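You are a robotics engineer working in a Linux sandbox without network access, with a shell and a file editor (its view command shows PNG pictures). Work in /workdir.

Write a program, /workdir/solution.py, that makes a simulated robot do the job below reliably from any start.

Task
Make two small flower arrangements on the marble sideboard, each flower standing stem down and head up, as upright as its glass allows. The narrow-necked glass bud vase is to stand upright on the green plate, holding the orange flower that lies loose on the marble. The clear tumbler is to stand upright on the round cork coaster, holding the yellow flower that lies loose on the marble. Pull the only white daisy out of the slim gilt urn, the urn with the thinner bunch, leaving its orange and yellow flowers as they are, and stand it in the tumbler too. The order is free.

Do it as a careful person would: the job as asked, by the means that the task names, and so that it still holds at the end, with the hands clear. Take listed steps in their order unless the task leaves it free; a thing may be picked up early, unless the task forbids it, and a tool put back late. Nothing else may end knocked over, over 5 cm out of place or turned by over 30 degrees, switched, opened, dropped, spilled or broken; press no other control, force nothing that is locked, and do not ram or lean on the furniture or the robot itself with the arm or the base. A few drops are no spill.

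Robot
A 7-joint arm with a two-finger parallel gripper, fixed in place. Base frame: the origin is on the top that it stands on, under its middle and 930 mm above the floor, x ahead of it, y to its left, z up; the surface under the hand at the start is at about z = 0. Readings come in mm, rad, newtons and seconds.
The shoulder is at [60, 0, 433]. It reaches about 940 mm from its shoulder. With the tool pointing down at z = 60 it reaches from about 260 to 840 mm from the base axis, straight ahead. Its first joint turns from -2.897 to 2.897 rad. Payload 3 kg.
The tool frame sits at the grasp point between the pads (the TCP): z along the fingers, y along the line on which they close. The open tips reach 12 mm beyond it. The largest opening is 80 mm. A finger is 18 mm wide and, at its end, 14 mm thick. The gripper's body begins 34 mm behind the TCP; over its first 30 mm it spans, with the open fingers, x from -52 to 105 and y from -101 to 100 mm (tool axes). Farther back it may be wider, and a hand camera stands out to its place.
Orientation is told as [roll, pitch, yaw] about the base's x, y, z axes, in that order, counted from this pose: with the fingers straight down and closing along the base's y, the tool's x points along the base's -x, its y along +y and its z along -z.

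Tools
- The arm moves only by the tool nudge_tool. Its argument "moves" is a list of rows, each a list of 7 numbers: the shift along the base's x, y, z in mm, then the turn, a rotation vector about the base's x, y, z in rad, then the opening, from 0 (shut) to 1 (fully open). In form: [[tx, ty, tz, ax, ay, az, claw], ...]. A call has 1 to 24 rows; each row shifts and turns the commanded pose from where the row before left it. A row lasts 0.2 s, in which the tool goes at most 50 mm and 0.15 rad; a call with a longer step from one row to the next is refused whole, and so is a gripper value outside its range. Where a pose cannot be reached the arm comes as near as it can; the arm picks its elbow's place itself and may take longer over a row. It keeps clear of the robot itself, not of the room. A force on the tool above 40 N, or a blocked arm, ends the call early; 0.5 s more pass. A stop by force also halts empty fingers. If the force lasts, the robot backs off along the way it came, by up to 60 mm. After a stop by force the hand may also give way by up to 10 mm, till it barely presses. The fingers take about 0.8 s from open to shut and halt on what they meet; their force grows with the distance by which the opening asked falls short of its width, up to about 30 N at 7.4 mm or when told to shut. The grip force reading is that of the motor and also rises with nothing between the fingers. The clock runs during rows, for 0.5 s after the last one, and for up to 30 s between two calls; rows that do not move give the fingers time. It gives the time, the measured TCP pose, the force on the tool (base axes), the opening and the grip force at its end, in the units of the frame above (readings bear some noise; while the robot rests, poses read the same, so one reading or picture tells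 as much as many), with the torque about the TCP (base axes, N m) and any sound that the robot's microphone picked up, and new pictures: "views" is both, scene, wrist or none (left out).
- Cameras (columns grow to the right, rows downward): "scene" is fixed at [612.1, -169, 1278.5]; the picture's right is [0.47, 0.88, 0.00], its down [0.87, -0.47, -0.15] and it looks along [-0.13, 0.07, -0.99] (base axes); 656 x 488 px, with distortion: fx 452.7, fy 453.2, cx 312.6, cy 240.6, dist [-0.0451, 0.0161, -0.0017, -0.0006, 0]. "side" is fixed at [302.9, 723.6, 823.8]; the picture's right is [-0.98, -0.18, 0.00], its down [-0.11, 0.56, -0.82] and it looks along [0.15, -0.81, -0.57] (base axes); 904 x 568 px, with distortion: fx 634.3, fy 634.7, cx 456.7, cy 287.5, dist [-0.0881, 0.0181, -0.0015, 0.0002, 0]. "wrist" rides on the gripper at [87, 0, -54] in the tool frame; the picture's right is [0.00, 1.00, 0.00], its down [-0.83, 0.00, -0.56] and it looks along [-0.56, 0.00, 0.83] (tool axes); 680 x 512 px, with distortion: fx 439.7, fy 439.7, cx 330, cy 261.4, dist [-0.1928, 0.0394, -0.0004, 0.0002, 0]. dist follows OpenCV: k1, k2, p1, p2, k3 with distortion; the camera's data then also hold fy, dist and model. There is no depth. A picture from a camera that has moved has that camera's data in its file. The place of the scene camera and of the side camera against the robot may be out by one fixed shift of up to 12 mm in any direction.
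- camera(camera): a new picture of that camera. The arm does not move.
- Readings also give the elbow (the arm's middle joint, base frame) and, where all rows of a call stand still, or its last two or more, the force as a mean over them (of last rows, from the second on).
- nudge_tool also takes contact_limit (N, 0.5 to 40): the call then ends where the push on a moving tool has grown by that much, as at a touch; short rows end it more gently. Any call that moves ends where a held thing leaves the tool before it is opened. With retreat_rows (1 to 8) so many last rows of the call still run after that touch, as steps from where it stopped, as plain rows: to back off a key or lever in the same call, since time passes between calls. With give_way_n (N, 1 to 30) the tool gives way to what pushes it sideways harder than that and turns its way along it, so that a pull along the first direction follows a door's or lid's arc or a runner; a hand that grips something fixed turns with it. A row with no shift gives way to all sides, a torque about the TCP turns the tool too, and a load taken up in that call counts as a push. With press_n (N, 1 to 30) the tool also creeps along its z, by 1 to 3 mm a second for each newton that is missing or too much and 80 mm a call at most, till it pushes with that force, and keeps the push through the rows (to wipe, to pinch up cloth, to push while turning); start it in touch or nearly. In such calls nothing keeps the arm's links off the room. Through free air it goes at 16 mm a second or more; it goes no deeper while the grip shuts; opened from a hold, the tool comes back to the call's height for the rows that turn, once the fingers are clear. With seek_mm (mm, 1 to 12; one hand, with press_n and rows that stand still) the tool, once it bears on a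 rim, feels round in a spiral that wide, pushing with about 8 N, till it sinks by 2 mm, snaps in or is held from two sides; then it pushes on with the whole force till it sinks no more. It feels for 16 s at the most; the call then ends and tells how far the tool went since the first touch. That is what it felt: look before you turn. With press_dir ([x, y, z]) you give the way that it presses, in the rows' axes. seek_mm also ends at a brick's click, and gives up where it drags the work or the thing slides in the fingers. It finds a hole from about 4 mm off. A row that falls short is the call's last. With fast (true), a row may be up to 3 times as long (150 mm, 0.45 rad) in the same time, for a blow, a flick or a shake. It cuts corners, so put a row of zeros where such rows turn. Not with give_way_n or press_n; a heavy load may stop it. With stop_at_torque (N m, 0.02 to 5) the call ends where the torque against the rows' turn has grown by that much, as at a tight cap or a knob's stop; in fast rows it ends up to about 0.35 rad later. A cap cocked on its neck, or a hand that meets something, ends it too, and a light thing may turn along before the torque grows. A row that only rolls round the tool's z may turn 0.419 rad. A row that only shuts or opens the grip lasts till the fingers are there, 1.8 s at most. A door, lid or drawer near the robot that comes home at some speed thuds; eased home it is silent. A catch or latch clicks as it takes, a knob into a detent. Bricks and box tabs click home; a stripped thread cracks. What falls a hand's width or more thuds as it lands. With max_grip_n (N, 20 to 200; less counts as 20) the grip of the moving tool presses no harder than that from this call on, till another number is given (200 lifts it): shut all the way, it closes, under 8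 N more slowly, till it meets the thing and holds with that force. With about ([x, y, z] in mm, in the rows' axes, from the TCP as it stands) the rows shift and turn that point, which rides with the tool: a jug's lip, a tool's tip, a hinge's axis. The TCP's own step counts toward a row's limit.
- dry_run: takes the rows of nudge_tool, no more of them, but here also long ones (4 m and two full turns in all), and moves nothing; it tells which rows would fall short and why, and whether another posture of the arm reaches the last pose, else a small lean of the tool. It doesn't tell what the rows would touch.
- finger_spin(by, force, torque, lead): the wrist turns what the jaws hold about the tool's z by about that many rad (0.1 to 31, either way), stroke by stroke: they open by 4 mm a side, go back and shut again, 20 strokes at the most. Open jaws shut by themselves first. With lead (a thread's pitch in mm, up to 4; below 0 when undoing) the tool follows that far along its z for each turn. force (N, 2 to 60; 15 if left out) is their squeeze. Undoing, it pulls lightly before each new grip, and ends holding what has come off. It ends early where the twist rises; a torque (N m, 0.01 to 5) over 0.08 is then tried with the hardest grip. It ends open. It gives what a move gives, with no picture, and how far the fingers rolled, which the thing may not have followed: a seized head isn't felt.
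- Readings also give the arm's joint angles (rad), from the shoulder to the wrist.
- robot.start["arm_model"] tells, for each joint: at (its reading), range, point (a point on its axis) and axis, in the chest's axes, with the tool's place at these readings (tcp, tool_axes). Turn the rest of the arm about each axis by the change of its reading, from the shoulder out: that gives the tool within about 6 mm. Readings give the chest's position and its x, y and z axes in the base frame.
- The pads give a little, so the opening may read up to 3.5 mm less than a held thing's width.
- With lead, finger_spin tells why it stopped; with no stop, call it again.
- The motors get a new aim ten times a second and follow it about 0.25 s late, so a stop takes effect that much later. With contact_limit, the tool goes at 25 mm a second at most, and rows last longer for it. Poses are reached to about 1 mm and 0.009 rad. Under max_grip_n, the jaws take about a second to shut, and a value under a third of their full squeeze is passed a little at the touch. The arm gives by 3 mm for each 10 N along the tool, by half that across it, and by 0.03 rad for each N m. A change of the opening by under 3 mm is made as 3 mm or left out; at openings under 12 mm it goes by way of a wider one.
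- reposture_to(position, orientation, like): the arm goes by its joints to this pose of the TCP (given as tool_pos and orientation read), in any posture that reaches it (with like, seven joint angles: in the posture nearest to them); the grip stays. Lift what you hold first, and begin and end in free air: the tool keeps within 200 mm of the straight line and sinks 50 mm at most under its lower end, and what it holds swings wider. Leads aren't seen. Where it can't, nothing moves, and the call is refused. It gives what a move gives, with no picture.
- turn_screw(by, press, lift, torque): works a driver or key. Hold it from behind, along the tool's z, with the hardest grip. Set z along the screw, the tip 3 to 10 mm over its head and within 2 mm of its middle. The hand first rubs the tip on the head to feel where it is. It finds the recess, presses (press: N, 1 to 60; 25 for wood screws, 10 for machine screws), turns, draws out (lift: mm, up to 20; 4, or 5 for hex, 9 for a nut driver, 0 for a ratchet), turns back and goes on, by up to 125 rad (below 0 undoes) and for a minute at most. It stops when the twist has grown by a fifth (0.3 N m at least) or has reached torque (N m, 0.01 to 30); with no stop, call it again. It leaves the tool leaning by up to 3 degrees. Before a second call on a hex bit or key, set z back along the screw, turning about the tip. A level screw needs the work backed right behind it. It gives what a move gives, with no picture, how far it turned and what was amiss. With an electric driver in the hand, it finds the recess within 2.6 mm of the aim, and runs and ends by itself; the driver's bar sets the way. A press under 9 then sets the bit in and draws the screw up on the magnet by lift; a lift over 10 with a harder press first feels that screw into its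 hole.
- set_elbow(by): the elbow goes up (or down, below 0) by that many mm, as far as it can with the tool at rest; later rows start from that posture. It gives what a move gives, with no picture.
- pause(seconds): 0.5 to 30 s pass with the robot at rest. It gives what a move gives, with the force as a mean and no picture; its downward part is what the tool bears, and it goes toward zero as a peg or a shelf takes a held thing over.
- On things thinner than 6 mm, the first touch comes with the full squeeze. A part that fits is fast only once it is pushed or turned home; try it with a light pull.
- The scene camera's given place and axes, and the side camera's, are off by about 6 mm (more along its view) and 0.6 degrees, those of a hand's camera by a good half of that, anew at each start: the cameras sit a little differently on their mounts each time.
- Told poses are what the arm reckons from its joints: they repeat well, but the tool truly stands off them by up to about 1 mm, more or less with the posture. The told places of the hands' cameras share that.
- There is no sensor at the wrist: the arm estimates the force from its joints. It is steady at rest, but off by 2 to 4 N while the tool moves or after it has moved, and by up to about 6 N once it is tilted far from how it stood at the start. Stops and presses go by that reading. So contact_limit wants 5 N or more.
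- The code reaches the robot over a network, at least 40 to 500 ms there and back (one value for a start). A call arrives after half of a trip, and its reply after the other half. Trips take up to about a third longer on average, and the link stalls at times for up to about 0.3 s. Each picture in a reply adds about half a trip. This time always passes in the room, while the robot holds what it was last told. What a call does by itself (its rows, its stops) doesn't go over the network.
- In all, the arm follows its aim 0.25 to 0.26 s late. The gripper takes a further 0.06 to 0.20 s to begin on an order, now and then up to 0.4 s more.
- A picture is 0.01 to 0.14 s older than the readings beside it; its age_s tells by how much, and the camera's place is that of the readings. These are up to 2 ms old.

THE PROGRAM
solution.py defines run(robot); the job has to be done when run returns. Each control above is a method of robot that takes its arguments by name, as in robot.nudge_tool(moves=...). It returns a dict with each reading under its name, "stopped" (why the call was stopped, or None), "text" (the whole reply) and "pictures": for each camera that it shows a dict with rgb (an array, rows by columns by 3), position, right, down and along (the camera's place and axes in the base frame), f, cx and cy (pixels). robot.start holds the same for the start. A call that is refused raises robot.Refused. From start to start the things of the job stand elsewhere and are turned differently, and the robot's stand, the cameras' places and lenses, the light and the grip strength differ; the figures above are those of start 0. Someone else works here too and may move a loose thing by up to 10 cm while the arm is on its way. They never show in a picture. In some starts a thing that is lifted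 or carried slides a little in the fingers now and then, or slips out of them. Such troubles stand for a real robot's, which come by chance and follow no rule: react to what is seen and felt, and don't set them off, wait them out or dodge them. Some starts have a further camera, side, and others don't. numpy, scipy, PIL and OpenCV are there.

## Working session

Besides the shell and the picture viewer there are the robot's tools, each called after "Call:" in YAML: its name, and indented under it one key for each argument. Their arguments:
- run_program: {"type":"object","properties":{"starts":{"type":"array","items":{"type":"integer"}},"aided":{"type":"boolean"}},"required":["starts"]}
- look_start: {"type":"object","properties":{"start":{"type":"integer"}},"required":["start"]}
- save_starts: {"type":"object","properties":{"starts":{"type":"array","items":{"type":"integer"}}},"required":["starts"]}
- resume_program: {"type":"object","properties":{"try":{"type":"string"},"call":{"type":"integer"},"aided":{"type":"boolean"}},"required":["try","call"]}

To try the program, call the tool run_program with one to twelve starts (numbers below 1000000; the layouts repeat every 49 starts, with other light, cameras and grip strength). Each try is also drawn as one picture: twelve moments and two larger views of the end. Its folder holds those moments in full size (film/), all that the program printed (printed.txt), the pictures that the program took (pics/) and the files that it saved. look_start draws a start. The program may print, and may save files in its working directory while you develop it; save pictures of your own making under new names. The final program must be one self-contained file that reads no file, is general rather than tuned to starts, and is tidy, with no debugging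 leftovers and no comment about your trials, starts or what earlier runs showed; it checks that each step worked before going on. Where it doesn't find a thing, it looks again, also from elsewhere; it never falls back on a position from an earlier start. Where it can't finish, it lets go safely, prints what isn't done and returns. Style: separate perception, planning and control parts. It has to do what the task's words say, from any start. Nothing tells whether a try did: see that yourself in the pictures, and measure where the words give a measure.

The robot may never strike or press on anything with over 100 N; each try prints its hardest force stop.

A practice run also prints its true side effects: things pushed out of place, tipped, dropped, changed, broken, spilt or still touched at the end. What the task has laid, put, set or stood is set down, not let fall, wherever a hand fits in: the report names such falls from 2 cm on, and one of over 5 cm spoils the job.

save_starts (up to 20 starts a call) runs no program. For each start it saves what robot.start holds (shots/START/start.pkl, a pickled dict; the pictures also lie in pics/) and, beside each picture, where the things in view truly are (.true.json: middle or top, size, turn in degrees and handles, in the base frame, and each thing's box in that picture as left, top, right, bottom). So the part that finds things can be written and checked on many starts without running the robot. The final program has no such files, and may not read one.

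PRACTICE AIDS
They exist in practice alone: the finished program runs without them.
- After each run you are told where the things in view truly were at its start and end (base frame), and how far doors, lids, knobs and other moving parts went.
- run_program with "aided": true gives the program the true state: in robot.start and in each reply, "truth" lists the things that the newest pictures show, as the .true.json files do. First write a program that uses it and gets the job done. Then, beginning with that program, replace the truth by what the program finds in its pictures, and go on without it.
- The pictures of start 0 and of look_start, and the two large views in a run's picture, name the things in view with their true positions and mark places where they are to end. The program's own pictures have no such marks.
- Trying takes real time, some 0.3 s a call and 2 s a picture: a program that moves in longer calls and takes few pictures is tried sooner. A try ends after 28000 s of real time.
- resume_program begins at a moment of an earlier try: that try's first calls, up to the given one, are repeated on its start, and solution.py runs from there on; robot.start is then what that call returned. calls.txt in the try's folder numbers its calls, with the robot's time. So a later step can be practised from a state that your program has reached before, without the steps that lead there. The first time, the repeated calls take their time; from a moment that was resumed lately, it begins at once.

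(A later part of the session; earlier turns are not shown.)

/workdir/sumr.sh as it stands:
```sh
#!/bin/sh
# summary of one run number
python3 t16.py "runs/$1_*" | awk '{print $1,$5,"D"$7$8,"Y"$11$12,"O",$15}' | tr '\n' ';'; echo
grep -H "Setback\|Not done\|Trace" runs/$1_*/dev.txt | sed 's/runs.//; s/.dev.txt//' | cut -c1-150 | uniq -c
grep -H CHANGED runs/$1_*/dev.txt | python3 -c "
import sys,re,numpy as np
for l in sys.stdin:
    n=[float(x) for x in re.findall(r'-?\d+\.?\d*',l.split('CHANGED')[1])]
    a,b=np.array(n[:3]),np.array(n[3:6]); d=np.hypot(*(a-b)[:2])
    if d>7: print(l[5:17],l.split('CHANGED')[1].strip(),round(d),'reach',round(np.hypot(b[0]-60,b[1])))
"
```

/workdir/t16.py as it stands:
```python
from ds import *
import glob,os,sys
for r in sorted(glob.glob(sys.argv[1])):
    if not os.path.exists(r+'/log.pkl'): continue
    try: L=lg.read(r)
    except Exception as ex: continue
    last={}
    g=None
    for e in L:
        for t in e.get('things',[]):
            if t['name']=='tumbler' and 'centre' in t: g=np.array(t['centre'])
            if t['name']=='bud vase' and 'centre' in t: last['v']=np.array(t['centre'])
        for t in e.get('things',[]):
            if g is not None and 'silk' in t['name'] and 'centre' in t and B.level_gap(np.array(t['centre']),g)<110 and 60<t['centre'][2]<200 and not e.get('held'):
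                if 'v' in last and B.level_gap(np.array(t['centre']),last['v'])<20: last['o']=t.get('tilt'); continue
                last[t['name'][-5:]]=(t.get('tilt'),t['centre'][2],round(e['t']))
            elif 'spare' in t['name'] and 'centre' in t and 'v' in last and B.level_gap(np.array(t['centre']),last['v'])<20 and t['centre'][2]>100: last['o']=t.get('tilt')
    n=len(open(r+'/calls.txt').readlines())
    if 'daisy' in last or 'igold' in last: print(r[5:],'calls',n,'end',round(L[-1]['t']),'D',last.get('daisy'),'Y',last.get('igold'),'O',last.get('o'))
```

Call:
run_program:
  starts: [130,131,132,133,134,135,136,137,138,139,140,141]
  aided: true

```text
start 130: the program ran to its end; ended at 411 s after 205 calls; force stops 0; side effects: none; picture: runs/054_start130/film.png
truly, at the start (base frame, mm): spare silk marigold middle [328.0, -280.0, 13.0], turned 135.0 degrees; bud vase top [217.0, -418.0, 12.0], turned -141.0 degrees; bud vase middle [217.0, -418.0, 75.0], turned -141.0 degrees; side plate top [480.0, -378.0, 6.0], turned 95.0 degrees; tumbler middle [505.0, -742.0, 46.0], turned -80.0 degrees; coaster top [293.0, -547.0, 6.0], turned -146.0 degrees; silk daisy middle [3.0, -264.0, 319.0], turned 135.0 degrees; tumbler top [505.0, -742.0, 12.0], turned -80.0 degrees; spare silk marigold middle [243.0, -195.0, 13.0], turned 135.0 degrees; silk marigold middle [83.0, -332.0, 288.0], turned 135.0 degrees; silk marigold middle [92.0, -293.0, 289.0], turned 135.0 degrees; silk marigold middle [43.0, -386.0, 282.0], turned 135.0 degrees; silk marigold middle [95.0, -330.0, 251.0], turned 135.0 degrees
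truly, at the end (base frame, mm): spare silk marigold middle [481.0, -377.0, 133.0], turned -49.0 degrees; bud vase top [480.0, -379.0, 18.0], turned -141.0 degrees; bud vase middle [480.0, -379.0, 81.0], turned -141.0 degrees; side plate top [480.0, -378.0, 6.0], turned 95.0 degrees; tumbler middle [291.0, -549.0, 52.0], turned -130.0 degrees; coaster top [294.0, -547.0, 6.0], turned -146.0 degrees; silk daisy middle [328.0, -616.0, 104.0], turned -13.0 degrees; tumbler top [291.0, -549.0, 18.0], turned -130.0 degrees; spare silk marigold middle [300.0, -514.0, 133.0], turned -17.0 degrees; silk marigold middle [92.0, -293.0, 289.0], turned 135.0 degrees; silk marigold middle [83.0, -332.0, 288.0], turned 135.0 degrees; silk marigold middle [51.0, -232.0, 278.0], turned 135.0 degrees; silk marigold middle [43.0, -386.0, 282.0], turned 135.0 degrees; silk marigold middle [-26.0, -232.0, 287.0], turned 135.0 degrees; silk marigold middle [-1.0, -398.0, 285.0], turned 135.0 degrees; silk marigold middle [69.0, -252.0, 251.0], turned 135.0 degrees
truly, parts that move: silver drawer slides from 0 (shut) to 400 (open) mm: 0 at the start, 0 to 0 on the way, 0 at the end; drawer key turns from 0 (shut) to 90 (open) degrees: -0 at the start, -0 to -0 on the way, -0 at the end; silver drawer ring turns from 0 (shut) to 120 (open) degrees: 0 at the start, 0 to 0 on the way, 0 at the end

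start 131: the program ran to its end; ended at 407 s after 218 calls; force stops 0; side effects: none; picture: runs/054_start131/film.png
truly, at the start (base frame, mm): spare silk marigold middle [380.0, -16.0, 13.0], turned 180.0 degrees; bud vase top [353.0, -235.0, 12.0], turned -94.0 degrees; bud vase middle [353.0, -235.0, 75.0], turned -94.0 degrees; side plate top [654.0, 60.0, 6.0], turned 29.0 degrees; tumbler middle [852.0, -189.0, 46.0], turned -63.0 degrees; coaster top [617.0, -186.0, 6.0], turned -47.0 degrees; silk daisy middle [138.0, -235.0, 319.0], turned -180.0 degrees; tumbler top [852.0, -189.0, 12.0], turned -63.0 degrees; spare silk marigold middle [260.0, -16.0, 13.0], turned 180.0 degrees; silk marigold middle [243.0, -226.0, 288.0], turned 180.0 degrees; silk marigold middle [223.0, -192.0, 289.0], turned -180.0 degrees; silk marigold middle [253.0, -293.0, 282.0], turned -180.0 degrees; silk marigold middle [250.0, -216.0, 251.0], turned 180.0 degrees; silk marigold middle [253.0, -261.0, 251.0], turned -180.0 degrees; silk marigold middle [231.0, -332.0, 285.0], turned 180.0 degrees; silk marigold middle [150.0, -178.0, 278.0], turned 180.0 degrees
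truly, at the end (base frame, mm): spare silk marigold middle [656.0, 56.0, 133.0], turned 11.0 degrees; bud vase top [654.0, 57.0, 18.0], turned 156.0 degrees; bud vase middle [654.0, 57.0, 81.0], turned 156.0 degrees; side plate top [654.0, 60.0, 6.0], turned 29.0 degrees; tumbler middle [615.0, -185.0, 52.0], turned -62.0 degrees; coaster top [617.0, -186.0, 6.0], turned -47.0 degrees; silk daisy middle [594.0, -259.0, 104.0], turned -59.0 degrees; tumbler top [615.0, -185.0, 18.0], turned -62.0 degrees; spare silk marigold middle [596.0, -154.0, 132.0], turned 18.0 degrees; silk marigold middle [223.0, -192.0, 289.0], turned -180.0 degrees; silk marigold middle [243.0, -226.0, 288.0], turned 180.0 degrees; silk marigold middle [150.0, -178.0, 278.0], turned 180.0 degrees; silk marigold middle [253.0, -293.0, 282.0], turned -180.0 degrees
truly, parts that move: silver drawer slides from 0 (shut) to 400 (open) mm: 0 at the start, 0 to 0 on the way, 0 at the end; drawer key turns from 0 (shut) to 90 (open) degrees: -0 at the start, -0 to -0 on the way, -0 at the end; silver drawer ring turns from 0 (shut) to 120 (open) degrees: 0 at the start, 0 to 0 on the way, 0 at the end

start 132: the program ran to its end; ended at 486 s after 266 calls; force stops 0; side effects: none; picture: runs/054_start132/film.png
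truly, at the start (base frame, mm): spare silk marigold middle [380.0, -16.0, 13.0], turned 180.0 degrees; bud vase top [397.0, -235.0, 12.0], turned -133.0 degrees; bud vase middle [397.0, -235.0, 75.0], turned -133.0 degrees; side plate top [602.0, 36.0, 6.0], turned -19.0 degrees; tumbler middle [841.0, -115.0, 46.0], turned -54.0 degrees; coaster top [581.0, -180.0, 6.0], turned -152.0 degrees; silk daisy middle [138.0, -235.0, 319.0], turned -180.0 degrees; tumbler top [841.0, -115.0, 12.0], turned -54.0 degrees; spare silk marigold middle [260.0, -16.0, 13.0], turned 180.0 degrees; silk marigold middle [223.0, -192.0, 289.0], turned -180.0 degrees; silk marigold middle [243.0, -226.0, 288.0], turned 180.0 degrees; silk marigold middle [250.0, -216.0, 251.0], turned 180.0 degrees; silk marigold middle [253.0, -292.0, 282.0], turned -180.0 degrees; silk marigold middle [150.0, -178.0, 278.0], turned 180.0 degrees
truly, at the end (base frame, mm): spare silk marigold middle [599.0, 33.0, 133.0], turned 24.0 degrees; bud vase top [601.0, 35.0, 18.0], turned 177.0 degrees; bud vase middle [601.0, 35.0, 81.0], turned 177.0 degrees; side plate top [602.0, 36.0, 6.0], turned -19.0 degrees; tumbler middle [581.0, -180.0, 52.0], turned -76.0 degrees; coaster top [581.0, -180.0, 6.0], turned -152.0 degrees; silk daisy middle [541.0, -246.0, 104.0], turned -73.0 degrees; tumbler top [581.0, -180.0, 18.0], turned -76.0 degrees; spare silk marigold middle [583.0, -65.0, 92.0], turned 39.0 degrees; silk marigold middle [223.0, -192.0, 289.0], turned -180.0 degrees; silk marigold middle [243.0, -226.0, 288.0], turned 180.0 degrees; silk marigold middle [150.0, -178.0, 278.0], turned 180.0 degrees; silk marigold middle [253.0, -292.0, 282.0], turned -180.0 degrees
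truly, parts that move: silver drawer slides from 0 (shut) to 400 (open) mm: 0 at the start, 0 to 0 on the way, 0 at the end; drawer key turns from 0 (shut) to 90 (open) degrees: -0 at the start, -0 to -0 on the way, -0 at the end; silver drawer ring turns from 0 (shut) to 120 (open) degrees: 0 at the start, 0 to 0 on the way, 0 at the end

start 133: the program ran to its end; ended at 397 s after 195 calls; force stops 0; side effects: none; picture: runs/054_start133/film.png
truly, at the start (base frame, mm): spare silk marigold middle [328.0, -351.0, 13.0], turned 135.0 degrees; bud vase middle [224.0, -521.0, 75.0], turned -10.0 degrees; side plate top [493.0, -435.0, 6.0], turned 164.0 degrees; tumbler middle [542.0, -667.0, 46.0], turned -151.0 degrees; coaster top [315.0, -632.0, 6.0], turned -116.0 degrees; silk daisy middle [3.0, -335.0, 319.0], turned 135.0 degrees; tumbler top [542.0, -667.0, 12.0], turned -151.0 degrees; spare silk marigold middle [243.0, -266.0, 13.0], turned 135.0 degrees; silk marigold middle [83.0, -402.0, 288.0], turned 135.0 degrees; silk marigold middle [92.0, -364.0, 289.0], turned 135.0 degrees; silk marigold middle [43.0, -456.0, 282.0], turned 135.0 degrees; silk marigold middle [95.0, -401.0, 251.0], turned 135.0 degrees; silk marigold middle [-1.0, -469.0, 285.0], turned 135.0 degrees; silk marigold middle [65.0, -434.0, 251.0], turned 135.0 degrees; silk marigold middle [51.0, -303.0, 278.0], turned 135.0 degrees; silk marigold middle [21.0, -472.0, 254.0], turned 135.0 degrees
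truly, at the end (base frame, mm): spare silk marigold middle [491.0, -437.0, 133.0], turned -44.0 degrees; bud vase top [493.0, -435.0, 18.0], turned -10.0 degrees; bud vase middle [493.0, -435.0, 81.0], turned -10.0 degrees; side plate top [493.0, -435.0, 6.0], turned 164.0 degrees; tumbler middle [316.0, -630.0, 52.0], turned -148.0 degrees; coaster top [315.0, -632.0, 6.0], turned -115.0 degrees; silk daisy middle [241.0, -648.0, 104.0], turned -120.0 degrees; tumbler top [316.0, -630.0, 18.0], turned -148.0 degrees; spare silk marigold middle [316.0, -594.0, 132.0], turned 1.0 degrees; silk marigold middle [92.0, -364.0, 289.0], turned 135.0 degrees; silk marigold middle [51.0, -303.0, 278.0], turned 135.0 degrees; silk marigold middle [83.0, -402.0, 288.0], turned 135.0 degrees; silk marigold middle [-26.0, -303.0, 287.0], turned 135.0 degrees; silk marigold middle [69.0, -322.0, 251.0], turned 135.0 degrees; silk marigold middle [43.0, -456.0, 282.0], turned 135.0 degrees
truly, parts that move: crystal drop turns from -50 (shut) to 50 (open) degrees: 0 at the start, 0 to 0 on the way, 0 at the end; drawer key turns from 0 (shut) to 90 (open) degrees: -0 at the start, -0 to -0 on the way, -0 at the end

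start 134: the program ran to its end; ended at 343 s after 186 calls; force stops 0; side effects: none; picture: runs/054_start134/film.png
truly, at the start (base frame, mm): spare silk marigold middle [328.0, -351.0, 13.0], turned 135.0 degrees; bud vase top [345.0, -461.0, 12.0], turned 161.0 degrees; bud vase middle [345.0, -461.0, 75.0], turned 161.0 degrees; side plate top [561.0, -595.0, 6.0], turned -32.0 degrees; tumbler middle [414.0, -709.0, 46.0], turned -133.0 degrees; coaster top [301.0, -629.0, 6.0], turned 144.0 degrees; silk daisy middle [3.0, -335.0, 319.0], turned 135.0 degrees; tumbler top [414.0, -709.0, 12.0], turned -133.0 degrees; spare silk marigold middle [243.0, -266.0, 13.0], turned 135.0 degrees; silk marigold middle [43.0, -456.0, 282.0], turned 135.0 degrees; silk marigold middle [-1.0, -469.0, 285.0], turned 135.0 degrees; silk marigold middle [83.0, -402.0, 288.0], turned 135.0 degrees; silk marigold middle [-56.0, -449.0, 288.0], turned 135.0 degrees; silk marigold middle [92.0, -364.0, 289.0], turned 135.0 degrees; silk marigold middle [21.0, -472.0, 254.0], turned 135.0 degrees; silk marigold middle [65.0, -434.0, 251.0], turned 135.0 degrees
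truly, at the end (base frame, mm): spare silk marigold middle [562.0, -591.0, 133.0], turned -15.0 degrees; bud vase top [560.0, -593.0, 18.0], turned 135.0 degrees; bud vase middle [560.0, -593.0, 81.0], turned 135.0 degrees; side plate top [561.0, -595.0, 6.0], turned -32.0 degrees; tumbler middle [307.0, -624.0, 52.0], turned -128.0 degrees; coaster top [301.0, -628.0, 6.0], turned 144.0 degrees; silk daisy middle [230.0, -620.0, 103.0], turned -138.0 degrees; tumbler top [307.0, -624.0, 18.0], turned -128.0 degrees; spare silk marigold middle [326.0, -593.0, 132.0], turned -29.0 degrees; silk marigold middle [92.0, -364.0, 289.0], turned 135.0 degrees; silk marigold middle [51.0, -303.0, 278.0], turned 135.0 degrees; silk marigold middle [83.0, -402.0, 288.0], turned 135.0 degrees; silk marigold middle [-26.0, -303.0, 287.0], turned 135.0 degrees; silk marigold middle [69.0, -322.0, 251.0], turned 135.0 degrees; silk marigold middle [43.0, -456.0, 282.0], turned 135.0 degrees
truly, parts that move: silver drawer slides from 0 (shut) to 400 (open) mm: 0 at the start, 0 to 0 on the way, 0 at the end; drawer key turns from 0 (shut) to 90 (open) degrees: -0 at the start, -0 to -0 on the way, -0 at the end; silver drawer ring turns from 0 (shut) to 120 (open) degrees: 0 at the start, 0 to 0 on the way, 0 at the end; candle drawer ring turns from 0 (shut) to 120 (open) degrees: 0 at the start, 0 to 0 on the way, 0 at the end

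start 135: the program ran to its end; ended at 438 s after 202 calls; force stops 0; side effects: none; picture: runs/054_start135/film.png
truly, at the start (base frame, mm): spare silk marigold middle [480.0, 34.0, 13.0], turned 180.0 degrees; bud vase top [478.0, -174.0, 12.0], turned -18.0 degrees; bud vase middle [478.0, -174.0, 75.0], turned -18.0 degrees; side plate top [715.0, 98.0, 6.0], turned 57.0 degrees; tumbler middle [911.0, -103.0, 46.0], turned 13.0 degrees; coaster top [672.0, -189.0, 6.0], turned -143.0 degrees; silk daisy middle [238.0, -185.0, 319.0], turned -180.0 degrees; tumbler top [911.0, -103.0, 12.0], turned 13.0 degrees; spare silk marigold middle [360.0, 34.0, 13.0], turned 180.0 degrees; silk marigold middle [323.0, -142.0, 289.0], turned -180.0 degrees; silk marigold middle [343.0, -176.0, 288.0], turned 180.0 degrees; silk marigold middle [250.0, -128.0, 278.0], turned 180.0 degrees; silk marigold middle [276.0, -130.0, 251.0], turned 180.0 degrees; silk marigold middle [350.0, -166.0, 251.0], turned 180.0 degrees; silk marigold middle [223.0, -134.0, 252.0], turned 179.0 degrees; silk marigold middle [353.0, -243.0, 282.0], turned -180.0 degrees
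truly, at the end (base frame, mm): spare silk marigold middle [717.0, 100.0, 133.0], turned 46.0 degrees; bud vase top [716.0, 98.0, 18.0], turned -18.0 degrees; bud vase middle [716.0, 98.0, 81.0], turned -18.0 degrees; side plate top [715.0, 98.0, 6.0], turned 57.0 degrees; tumbler middle [672.0, -189.0, 52.0], turned -37.0 degrees; coaster top [672.0, -189.0, 6.0], turned -143.0 degrees; silk daisy middle [614.0, -240.0, 104.0], turned -91.0 degrees; tumbler top [672.0, -189.0, 18.0], turned -37.0 degrees; spare silk marigold middle [645.0, -165.0, 133.0], turned 47.0 degrees; silk marigold middle [323.0, -142.0, 289.0], turned -180.0 degrees; silk marigold middle [343.0, -176.0, 288.0], turned 180.0 degrees; silk marigold middle [250.0, -128.0, 278.0], turned 180.0 degrees; silk marigold middle [195.0, -183.0, 287.0], turned -180.0 degrees; silk marigold middle [353.0, -243.0, 282.0], turned -180.0 degrees; silk marigold middle [276.0, -130.0, 251.0], turned 180.0 degrees; silk marigold middle [331.0, -282.0, 285.0], turned 180.0 degrees
truly, parts that move: silver drawer slides from 0 (shut) to 400 (open) mm: 0 at the start, 0 to 0 on the way, 0 at the end; drawer key turns from 0 (shut) to 90 (open) degrees: -0 at the start, -0 to -0 on the way, -0 at the end; silver drawer ring turns from 0 (shut) to 120 (open) degrees: 0 at the start, 0 to 0 on the way, 0 at the end

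start 136: the program ran to its end; ended at 372 s after 208 calls; force stops 0; side effects: none; picture: runs/054_start136/film.png
truly, at the start (base frame, mm): spare silk marigold middle [328.0, -351.0, 13.0], turned 135.0 degrees; bud vase top [171.0, -462.0, 12.0], turned -160.0 degrees; bud vase middle [171.0, -462.0, 75.0], turned -160.0 degrees; side plate top [626.0, -548.0, 6.0], turned 151.0 degrees; tumbler middle [493.0, -687.0, 46.0], turned 139.0 degrees; coaster top [332.0, -629.0, 6.0], turned 135.0 degrees; silk daisy middle [3.0, -335.0, 319.0], turned 135.0 degrees; tumbler top [493.0, -687.0, 12.0], turned 139.0 degrees; spare silk marigold middle [243.0, -266.0, 13.0], turned 135.0 degrees; silk marigold middle [92.0, -364.0, 289.0], turned 135.0 degrees; silk marigold middle [51.0, -303.0, 278.0], turned 135.0 degrees
truly, at the end (base frame, mm): spare silk marigold middle [626.0, -550.0, 133.0], turned 0.0 degrees; bud vase top [626.0, -547.0, 18.0], turned -110.0 degrees; bud vase middle [626.0, -547.0, 81.0], turned -110.0 degrees; side plate top [626.0, -548.0, 6.0], turned 151.0 degrees; tumbler middle [337.0, -629.0, 52.0], turned 142.0 degrees; coaster top [333.0, -630.0, 6.0], turned 135.0 degrees; silk daisy middle [298.0, -563.0, 104.0], turned 168.0 degrees; tumbler top [337.0, -629.0, 18.0], turned 142.0 degrees; spare silk marigold middle [362.0, -604.0, 132.0], turned -43.0 degrees; silk marigold middle [92.0, -364.0, 289.0], turned 135.0 degrees; silk marigold middle [51.0, -303.0, 278.0], turned 135.0 degrees; silk marigold middle [83.0, -402.0, 288.0], turned 135.0 degrees; silk marigold middle [-26.0, -303.0, 287.0], turned 135.0 degrees; silk marigold middle [69.0, -322.0, 251.0], turned 135.0 degrees; silk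 marigold middle [43.0, -456.0, 282.0], turned 135.0 degrees
truly, parts that move: silver drawer slides from 0 (shut) to 400 (open) mm: 0 at the start, 0 to 0 on the way, 0 at the end; drawer key turns from 0 (shut) to 90 (open) degrees: -0 at the start, -0 to -0 on the way, -0 at the end; silver drawer ring turns from 0 (shut) to 120 (open) degrees: 0 at the start, 0 to 0 on the way, 0 at the end; candle drawer ring turns from 0 (shut) to 120 (open) degrees: 0 at the start, 0 to 0 on the way, 0 at the end

start 137: the program ran to its end; ended at 384 s after 197 calls; force stops 0; side effects: none; picture: runs/054_start137/film.png
truly, at the start (base frame, mm): spare silk marigold middle [328.0, -351.0, 13.0], turned 135.0 degrees; bud vase top [163.0, -430.0, 12.0], turned -120.0 degrees; bud vase middle [163.0, -430.0, 75.0], turned -120.0 degrees; side plate top [529.0, -495.0, 6.0], turned 108.0 degrees; tumbler middle [417.0, -714.0, 46.0], turned -151.0 degrees; coaster top [332.0, -629.0, 6.0], turned 135.0 degrees; silk daisy middle [3.0, -335.0, 319.0], turned 135.0 degrees; tumbler top [417.0, -714.0, 12.0], turned -151.0 degrees; spare silk marigold middle [243.0, -266.0, 13.0], turned 135.0 degrees; silk marigold middle [92.0, -364.0, 289.0], turned 135.0 degrees; silk marigold middle [83.0, -402.0, 288.0], turned 135.0 degrees; silk marigold middle [51.0, -303.0, 278.0], turned 135.0 degrees; silk marigold middle [69.0, -322.0, 251.0], turned 135.0 degrees; silk marigold middle [95.0, -401.0, 251.0], turned 135.0 degrees; silk marigold middle [28.0, -287.0, 252.0], turned 134.0 degrees
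truly, at the end (base frame, mm): spare silk marigold middle [524.0, -497.0, 133.0], turned -10.0 degrees; bud vase top [526.0, -495.0, 18.0], turned 160.0 degrees; bud vase middle [526.0, -495.0, 81.0], turned 160.0 degrees; side plate top [529.0, -495.0, 6.0], turned 108.0 degrees; tumbler middle [332.0, -627.0, 52.0], turned -151.0 degrees; coaster top [332.0, -629.0, 6.0], turned 135.0 degrees; silk daisy middle [258.0, -645.0, 104.0], turned -120.0 degrees; tumbler top [332.0, -627.0, 18.0], turned -151.0 degrees; spare silk marigold middle [331.0, -591.0, 133.0], turned 1.0 degrees; silk marigold middle [92.0, -364.0, 289.0], turned 135.0 degrees; silk marigold middle [51.0, -303.0, 278.0], turned 135.0 degrees; silk marigold middle [83.0, -402.0, 288.0], turned 135.0 degrees; silk marigold middle [-26.0, -303.0, 287.0], turned 135.0 degrees; silk marigold middle [69.0, -322.0, 251.0], turned 135.0 degrees; silk marigold middle [43.0, -456.0, 282.0], turned 135.0 degrees
truly, parts that move: crystal drop turns from -50 (shut) to 50 (open) degrees: 0 at the start, 0 to 0 on the way, 0 at the end; silver drawer slides from 0 (shut) to 400 (open) mm: 0 at the start, 0 to 0 on the way, 0 at the end; drawer key turns from 0 (shut) to 90 (open) degrees: -0 at the start, -0 to -0 on the way, -0 at the end; silver drawer ring turns from 0 (shut) to 120 (open) degrees: 0 at the start, 0 to 0 on the way, 0 at the end

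start 138: the program ran to its end; ended at 424 s after 227 calls; force stops 0; side effects: none; picture: runs/054_start138/film.png
truly, at the start (base frame, mm): spare silk marigold middle [380.0, -16.0, 13.0], turned 180.0 degrees; bud vase top [486.0, -43.0, 12.0], turned -151.0 degrees; bud vase middle [486.0, -43.0, 75.0], turned -151.0 degrees; side plate top [756.0, 33.0, 6.0], turned -1.0 degrees; tumbler middle [855.0, -130.0, 46.0], turned 20.0 degrees; coaster top [588.0, -235.0, 6.0], turned 77.0 degrees; silk daisy middle [138.0, -235.0, 319.0], turned -180.0 degrees; tumbler top [855.0, -130.0, 12.0], turned 20.0 degrees; spare silk marigold middle [260.0, -16.0, 13.0], turned 180.0 degrees
truly, at the end (base frame, mm): spare silk marigold middle [757.0, 31.0, 133.0], turned 32.0 degrees; bud vase top [755.0, 33.0, 18.0], turned 159.0 degrees; bud vase middle [755.0, 33.0, 81.0], turned 159.0 degrees; side plate top [756.0, 33.0, 6.0], turned -1.0 degrees; tumbler middle [585.0, -232.0, 52.0], turned -62.0 degrees; coaster top [588.0, -234.0, 6.0], turned 77.0 degrees; silk daisy middle [531.0, -287.0, 104.0], turned -87.0 degrees; tumbler top [585.0, -232.0, 18.0], turned -62.0 degrees; spare silk marigold middle [576.0, -198.0, 133.0], turned 6.0 degrees; silk marigold middle [223.0, -192.0, 289.0], turned -180.0 degrees; silk marigold middle [243.0, -226.0, 288.0], turned 180.0 degrees; silk marigold middle [150.0, -178.0, 278.0], turned 180.0 degrees; silk marigold middle [253.0, -293.0, 282.0], turned -180.0 degrees
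truly, parts that move: silver drawer slides from 0 (shut) to 400 (open) mm: 0 at the start, 0 to 0 on the way, 0 at the end; drawer key turns from 0 (shut) to 90 (open) degrees: -0 at the start, -0 to -0 on the way, -0 at the end; silver drawer ring turns from 0 (shut) to 120 (open) degrees: 0 at the start, 0 to 0 on the way, 0 at the end

start 139: the program ran to its end; ended at 362 s after 202 calls; force stops 0; side effects: none; picture: runs/054_start139/film.png
truly, at the start (base frame, mm): spare silk marigold middle [328.0, -351.0, 13.0], turned 135.0 degrees; bud vase middle [174.0, -461.0, 75.0], turned 176.0 degrees; side plate top [486.0, -530.0, 6.0], turned 141.0 degrees; tumbler middle [555.0, -706.0, 46.0], turned -142.0 degrees; coaster top [243.0, -566.0, 6.0], turned 149.0 degrees; silk daisy middle [3.0, -335.0, 319.0], turned 135.0 degrees; tumbler top [555.0, -706.0, 12.0], turned -142.0 degrees; spare silk marigold middle [243.0, -266.0, 13.0], turned 135.0 degrees; silk marigold middle [92.0, -364.0, 289.0], turned 135.0 degrees; silk marigold middle [83.0, -402.0, 288.0], turned 135.0 degrees; silk marigold middle [51.0, -303.0, 278.0], turned 135.0 degrees; silk marigold middle [69.0, -322.0, 251.0], turned 135.0 degrees; silk marigold middle [95.0, -401.0, 251.0], turned 135.0 degrees
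truly, at the end (base frame, mm): spare silk marigold middle [484.0, -535.0, 133.0], turned -1.0 degrees; bud vase top [483.0, -533.0, 18.0], turned -160.0 degrees; bud vase middle [483.0, -533.0, 81.0], turned -160.0 degrees; side plate top [486.0, -530.0, 6.0], turned 141.0 degrees; tumbler middle [246.0, -565.0, 52.0], turned 138.0 degrees; coaster top [243.0, -565.0, 6.0], turned 149.0 degrees; silk daisy middle [245.0, -642.0, 104.0], turned -42.0 degrees; tumbler top [246.0, -565.0, 18.0], turned 138.0 degrees; spare silk marigold middle [271.0, -541.0, 133.0], turned -43.0 degrees; silk marigold middle [92.0, -364.0, 289.0], turned 135.0 degrees; silk marigold middle [51.0, -303.0, 278.0], turned 135.0 degrees; silk marigold middle [83.0, -402.0, 288.0], turned 135.0 degrees; silk marigold middle [-26.0, -303.0, 287.0], turned 135.0 degrees; silk marigold middle [69.0, -322.0, 251.0], turned 135.0 degrees; silk marigold middle [43.0, -456.0, 282.0], turned 135.0 degrees
truly, parts that move: crystal drop turns from -50 (shut) to 50 (open) degrees: 0 at the start, 0 to 0 on the way, 0 at the end; drawer key turns from 0 (shut) to 90 (open) degrees: -0 at the start, -0 to -0 on the way, -0 at the end; crystal drop turns from -50 (shut) to 50 (open) degrees: 0 at the start, 0 to 0 on the way, 0 at the end; crystal drop turns from -50 (shut) to 50 (open) degrees: -0 at the start, -0 to -0 on the way, -0 at the end

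start 140: the program ran to its end; ended at 402 s after 217 calls; force stops 0; side effects: none; picture: runs/054_start140/film.png
truly, at the start (base frame, mm): spare silk marigold middle [380.0, -16.0, 13.0], turned 180.0 degrees; bud vase top [373.0, -205.0, 12.0], turned -27.0 degrees; bud vase middle [373.0, -205.0, 75.0], turned -27.0 degrees; side plate top [564.0, 15.0, 6.0], turned 5.0 degrees; tumbler middle [851.0, -180.0, 46.0], turned 81.0 degrees; coaster top [562.0, -180.0, 6.0], turned 0.0 degrees; silk daisy middle [138.0, -235.0, 319.0], turned -180.0 degrees; tumbler top [851.0, -180.0, 12.0], turned 81.0 degrees; spare silk marigold middle [260.0, -16.0, 13.0], turned 180.0 degrees; silk marigold middle [223.0, -192.0, 289.0], turned -180.0 degrees
truly, at the end (base frame, mm): spare silk marigold middle [562.0, 12.0, 133.0], turned 23.0 degrees; bud vase top [565.0, 12.0, 18.0], turned -52.0 degrees; bud vase middle [565.0, 12.0, 81.0], turned -52.0 degrees; side plate top [564.0, 15.0, 6.0], turned 5.0 degrees; tumbler middle [560.0, -176.0, 52.0], turned 33.0 degrees; coaster top [562.0, -180.0, 6.0], turned 0.0 degrees; silk daisy middle [537.0, -249.0, 104.0], turned -61.0 degrees; tumbler top [560.0, -176.0, 18.0], turned 33.0 degrees; spare silk marigold middle [534.0, -150.0, 132.0], turned 35.0 degrees; silk marigold middle [223.0, -192.0, 289.0], turned -180.0 degrees; silk marigold middle [243.0, -226.0, 288.0], turned 180.0 degrees; silk marigold middle [150.0, -178.0, 278.0], turned 180.0 degrees; silk marigold middle [253.0, -293.0, 282.0], turned -180.0 degrees
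truly, parts that move: silver drawer slides from 0 (shut) to 400 (open) mm: 0 at the start, 0 to 0 on the way, 0 at the end; drawer key turns from 0 (shut) to 90 (open) degrees: -0 at the start, -0 to -0 on the way, -0 at the end; silver drawer ring turns from 0 (shut) to 120 (open) degrees: 0 at the start, 0 to 0 on the way, 0 at the end

start 141: the program ran to its end; ended at 365 s after 195 calls; force stops 0; side effects: none; picture: runs/054_start141/film.png
truly, at the start (base frame, mm): spare silk marigold middle [480.0, -16.0, 13.0], turned 180.0 degrees; bud vase top [543.0, -183.0, 12.0], turned 92.0 degrees; bud vase middle [543.0, -183.0, 75.0], turned 92.0 degrees; side plate top [678.0, 37.0, 6.0], turned 57.0 degrees; tumbler middle [896.0, -169.0, 46.0], turned 167.0 degrees; coaster top [698.0, -172.0, 6.0], turned 84.0 degrees; silk daisy middle [238.0, -235.0, 319.0], turned -180.0 degrees; tumbler top [896.0, -169.0, 12.0], turned 167.0 degrees; spare silk marigold middle [360.0, -16.0, 13.0], turned 180.0 degrees; silk marigold middle [343.0, -226.0, 288.0], turned 180.0 degrees; silk marigold middle [323.0, -192.0, 289.0], turned -180.0 degrees; silk marigold middle [353.0, -293.0, 282.0], turned -180.0 degrees; silk marigold middle [350.0, -216.0, 251.0], turned 180.0 degrees; silk marigold middle [353.0, -261.0, 251.0], turned -180.0 degrees; silk marigold middle [331.0, -332.0, 285.0], turned 180.0 degrees; silk marigold middle [250.0, -178.0, 278.0], turned 180.0 degrees
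truly, at the end (base frame, mm): spare silk marigold middle [678.0, 33.0, 133.0], turned 45.0 degrees; bud vase top [679.0, 36.0, 18.0], turned 92.0 degrees; bud vase middle [679.0, 36.0, 81.0], turned 92.0 degrees; side plate top [678.0, 37.0, 6.0], turned 57.0 degrees; tumbler middle [700.0, -175.0, 52.0], turned 115.0 degrees; coaster top [699.0, -173.0, 6.0], turned 84.0 degrees; silk daisy middle [661.0, -241.0, 103.0], turned -75.0 degrees; tumbler top [700.0, -175.0, 18.0], turned 115.0 degrees; spare silk marigold middle [726.0, -200.0, 132.0], turned 45.0 degrees; silk marigold middle [323.0, -192.0, 289.0], turned -180.0 degrees; silk marigold middle [250.0, -178.0, 278.0], turned 180.0 degrees; silk marigold middle [343.0, -226.0, 288.0], turned 180.0 degrees; silk marigold middle [195.0, -233.0, 287.0], turned -180.0 degrees; silk marigold middle [276.0, -180.0, 251.0], turned 180.0 degrees; silk marigold middle [353.0, -293.0, 282.0], turned -180.0 degrees
truly, parts that move: silver drawer slides from 0 (shut) to 400 (open) mm: 0 at the start, 0 to 0 on the way, 0 at the end; drawer key turns from 0 (shut) to 90 (open) degrees: -0 at the start, -0 to -0 on the way, -0 at the end; silver drawer ring turns from 0 (shut) to 120 (open) degrees: 0 at the start, 0 to 0 on the way, 0 at the end; candle drawer ring turns from 0 (shut) to 120 (open) degrees: 0 at the start, 0 to 0 on the way, 0 at the end
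```

```bash
cd /workdir && ./sumr.sh 054 | head -60 && cat runs/054_start132/printed.txt | head -50 && wc -l runs/054_start132/dev.txt src/*.py
```

```text
054_start130 404 D(39,104.0, Y(3,133.0, O 2;054_start131 393 D(39,104.0, Y(3,132.0, O 2;054_start132 477 D(39,104.0, YNoneO O ;054_start133 391 D(39,104.0, Y(3,132.0, O 2;054_start134 338 D(40,103.0, Y(3,132.0, O 2;054_start135 428 D(39,104.0, Y(3,133.0, O 2;054_start136 365 D(39,104.0, Y(3,132.0, O 1;054_start137 377 D(39,104.0, Y(3,133.0, O 1;054_start138 411 D(39,104.0, Y(3,133.0, O 1;054_start139 353 D(39,104.0, Y(3,133.0, O 2;054_start140 388 D(39,104.0, Y(3,132.0, O 1;054_start141 357 D(39,103.0, Y(3,132.0, O 2;
      1 054_start132:Setback: not seen in the tumbler: yellow flower.
     10 054_start132:Setback: no way was found to take the yellow flower.
      1 054_start132:Not done: the yellow flower does not stand upright in the tumbler.
   252 runs/054_start132/dev.txt
    20 src/00_head.py
   115 src/10_geometry.py
   190 src/15_things.py
   216 src/20_camera.py
   208 src/22_rounds.py
   175 src/24_flowers.py
   100 src/26_held.py
   190 src/28_observer.py
   112 src/30_arm.py
   176 src/32_room.py
   236 src/34_search.py
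   384 src/36_moves.py
    93 src/40_control.py
   435 src/50_job.py
  2902 total
```

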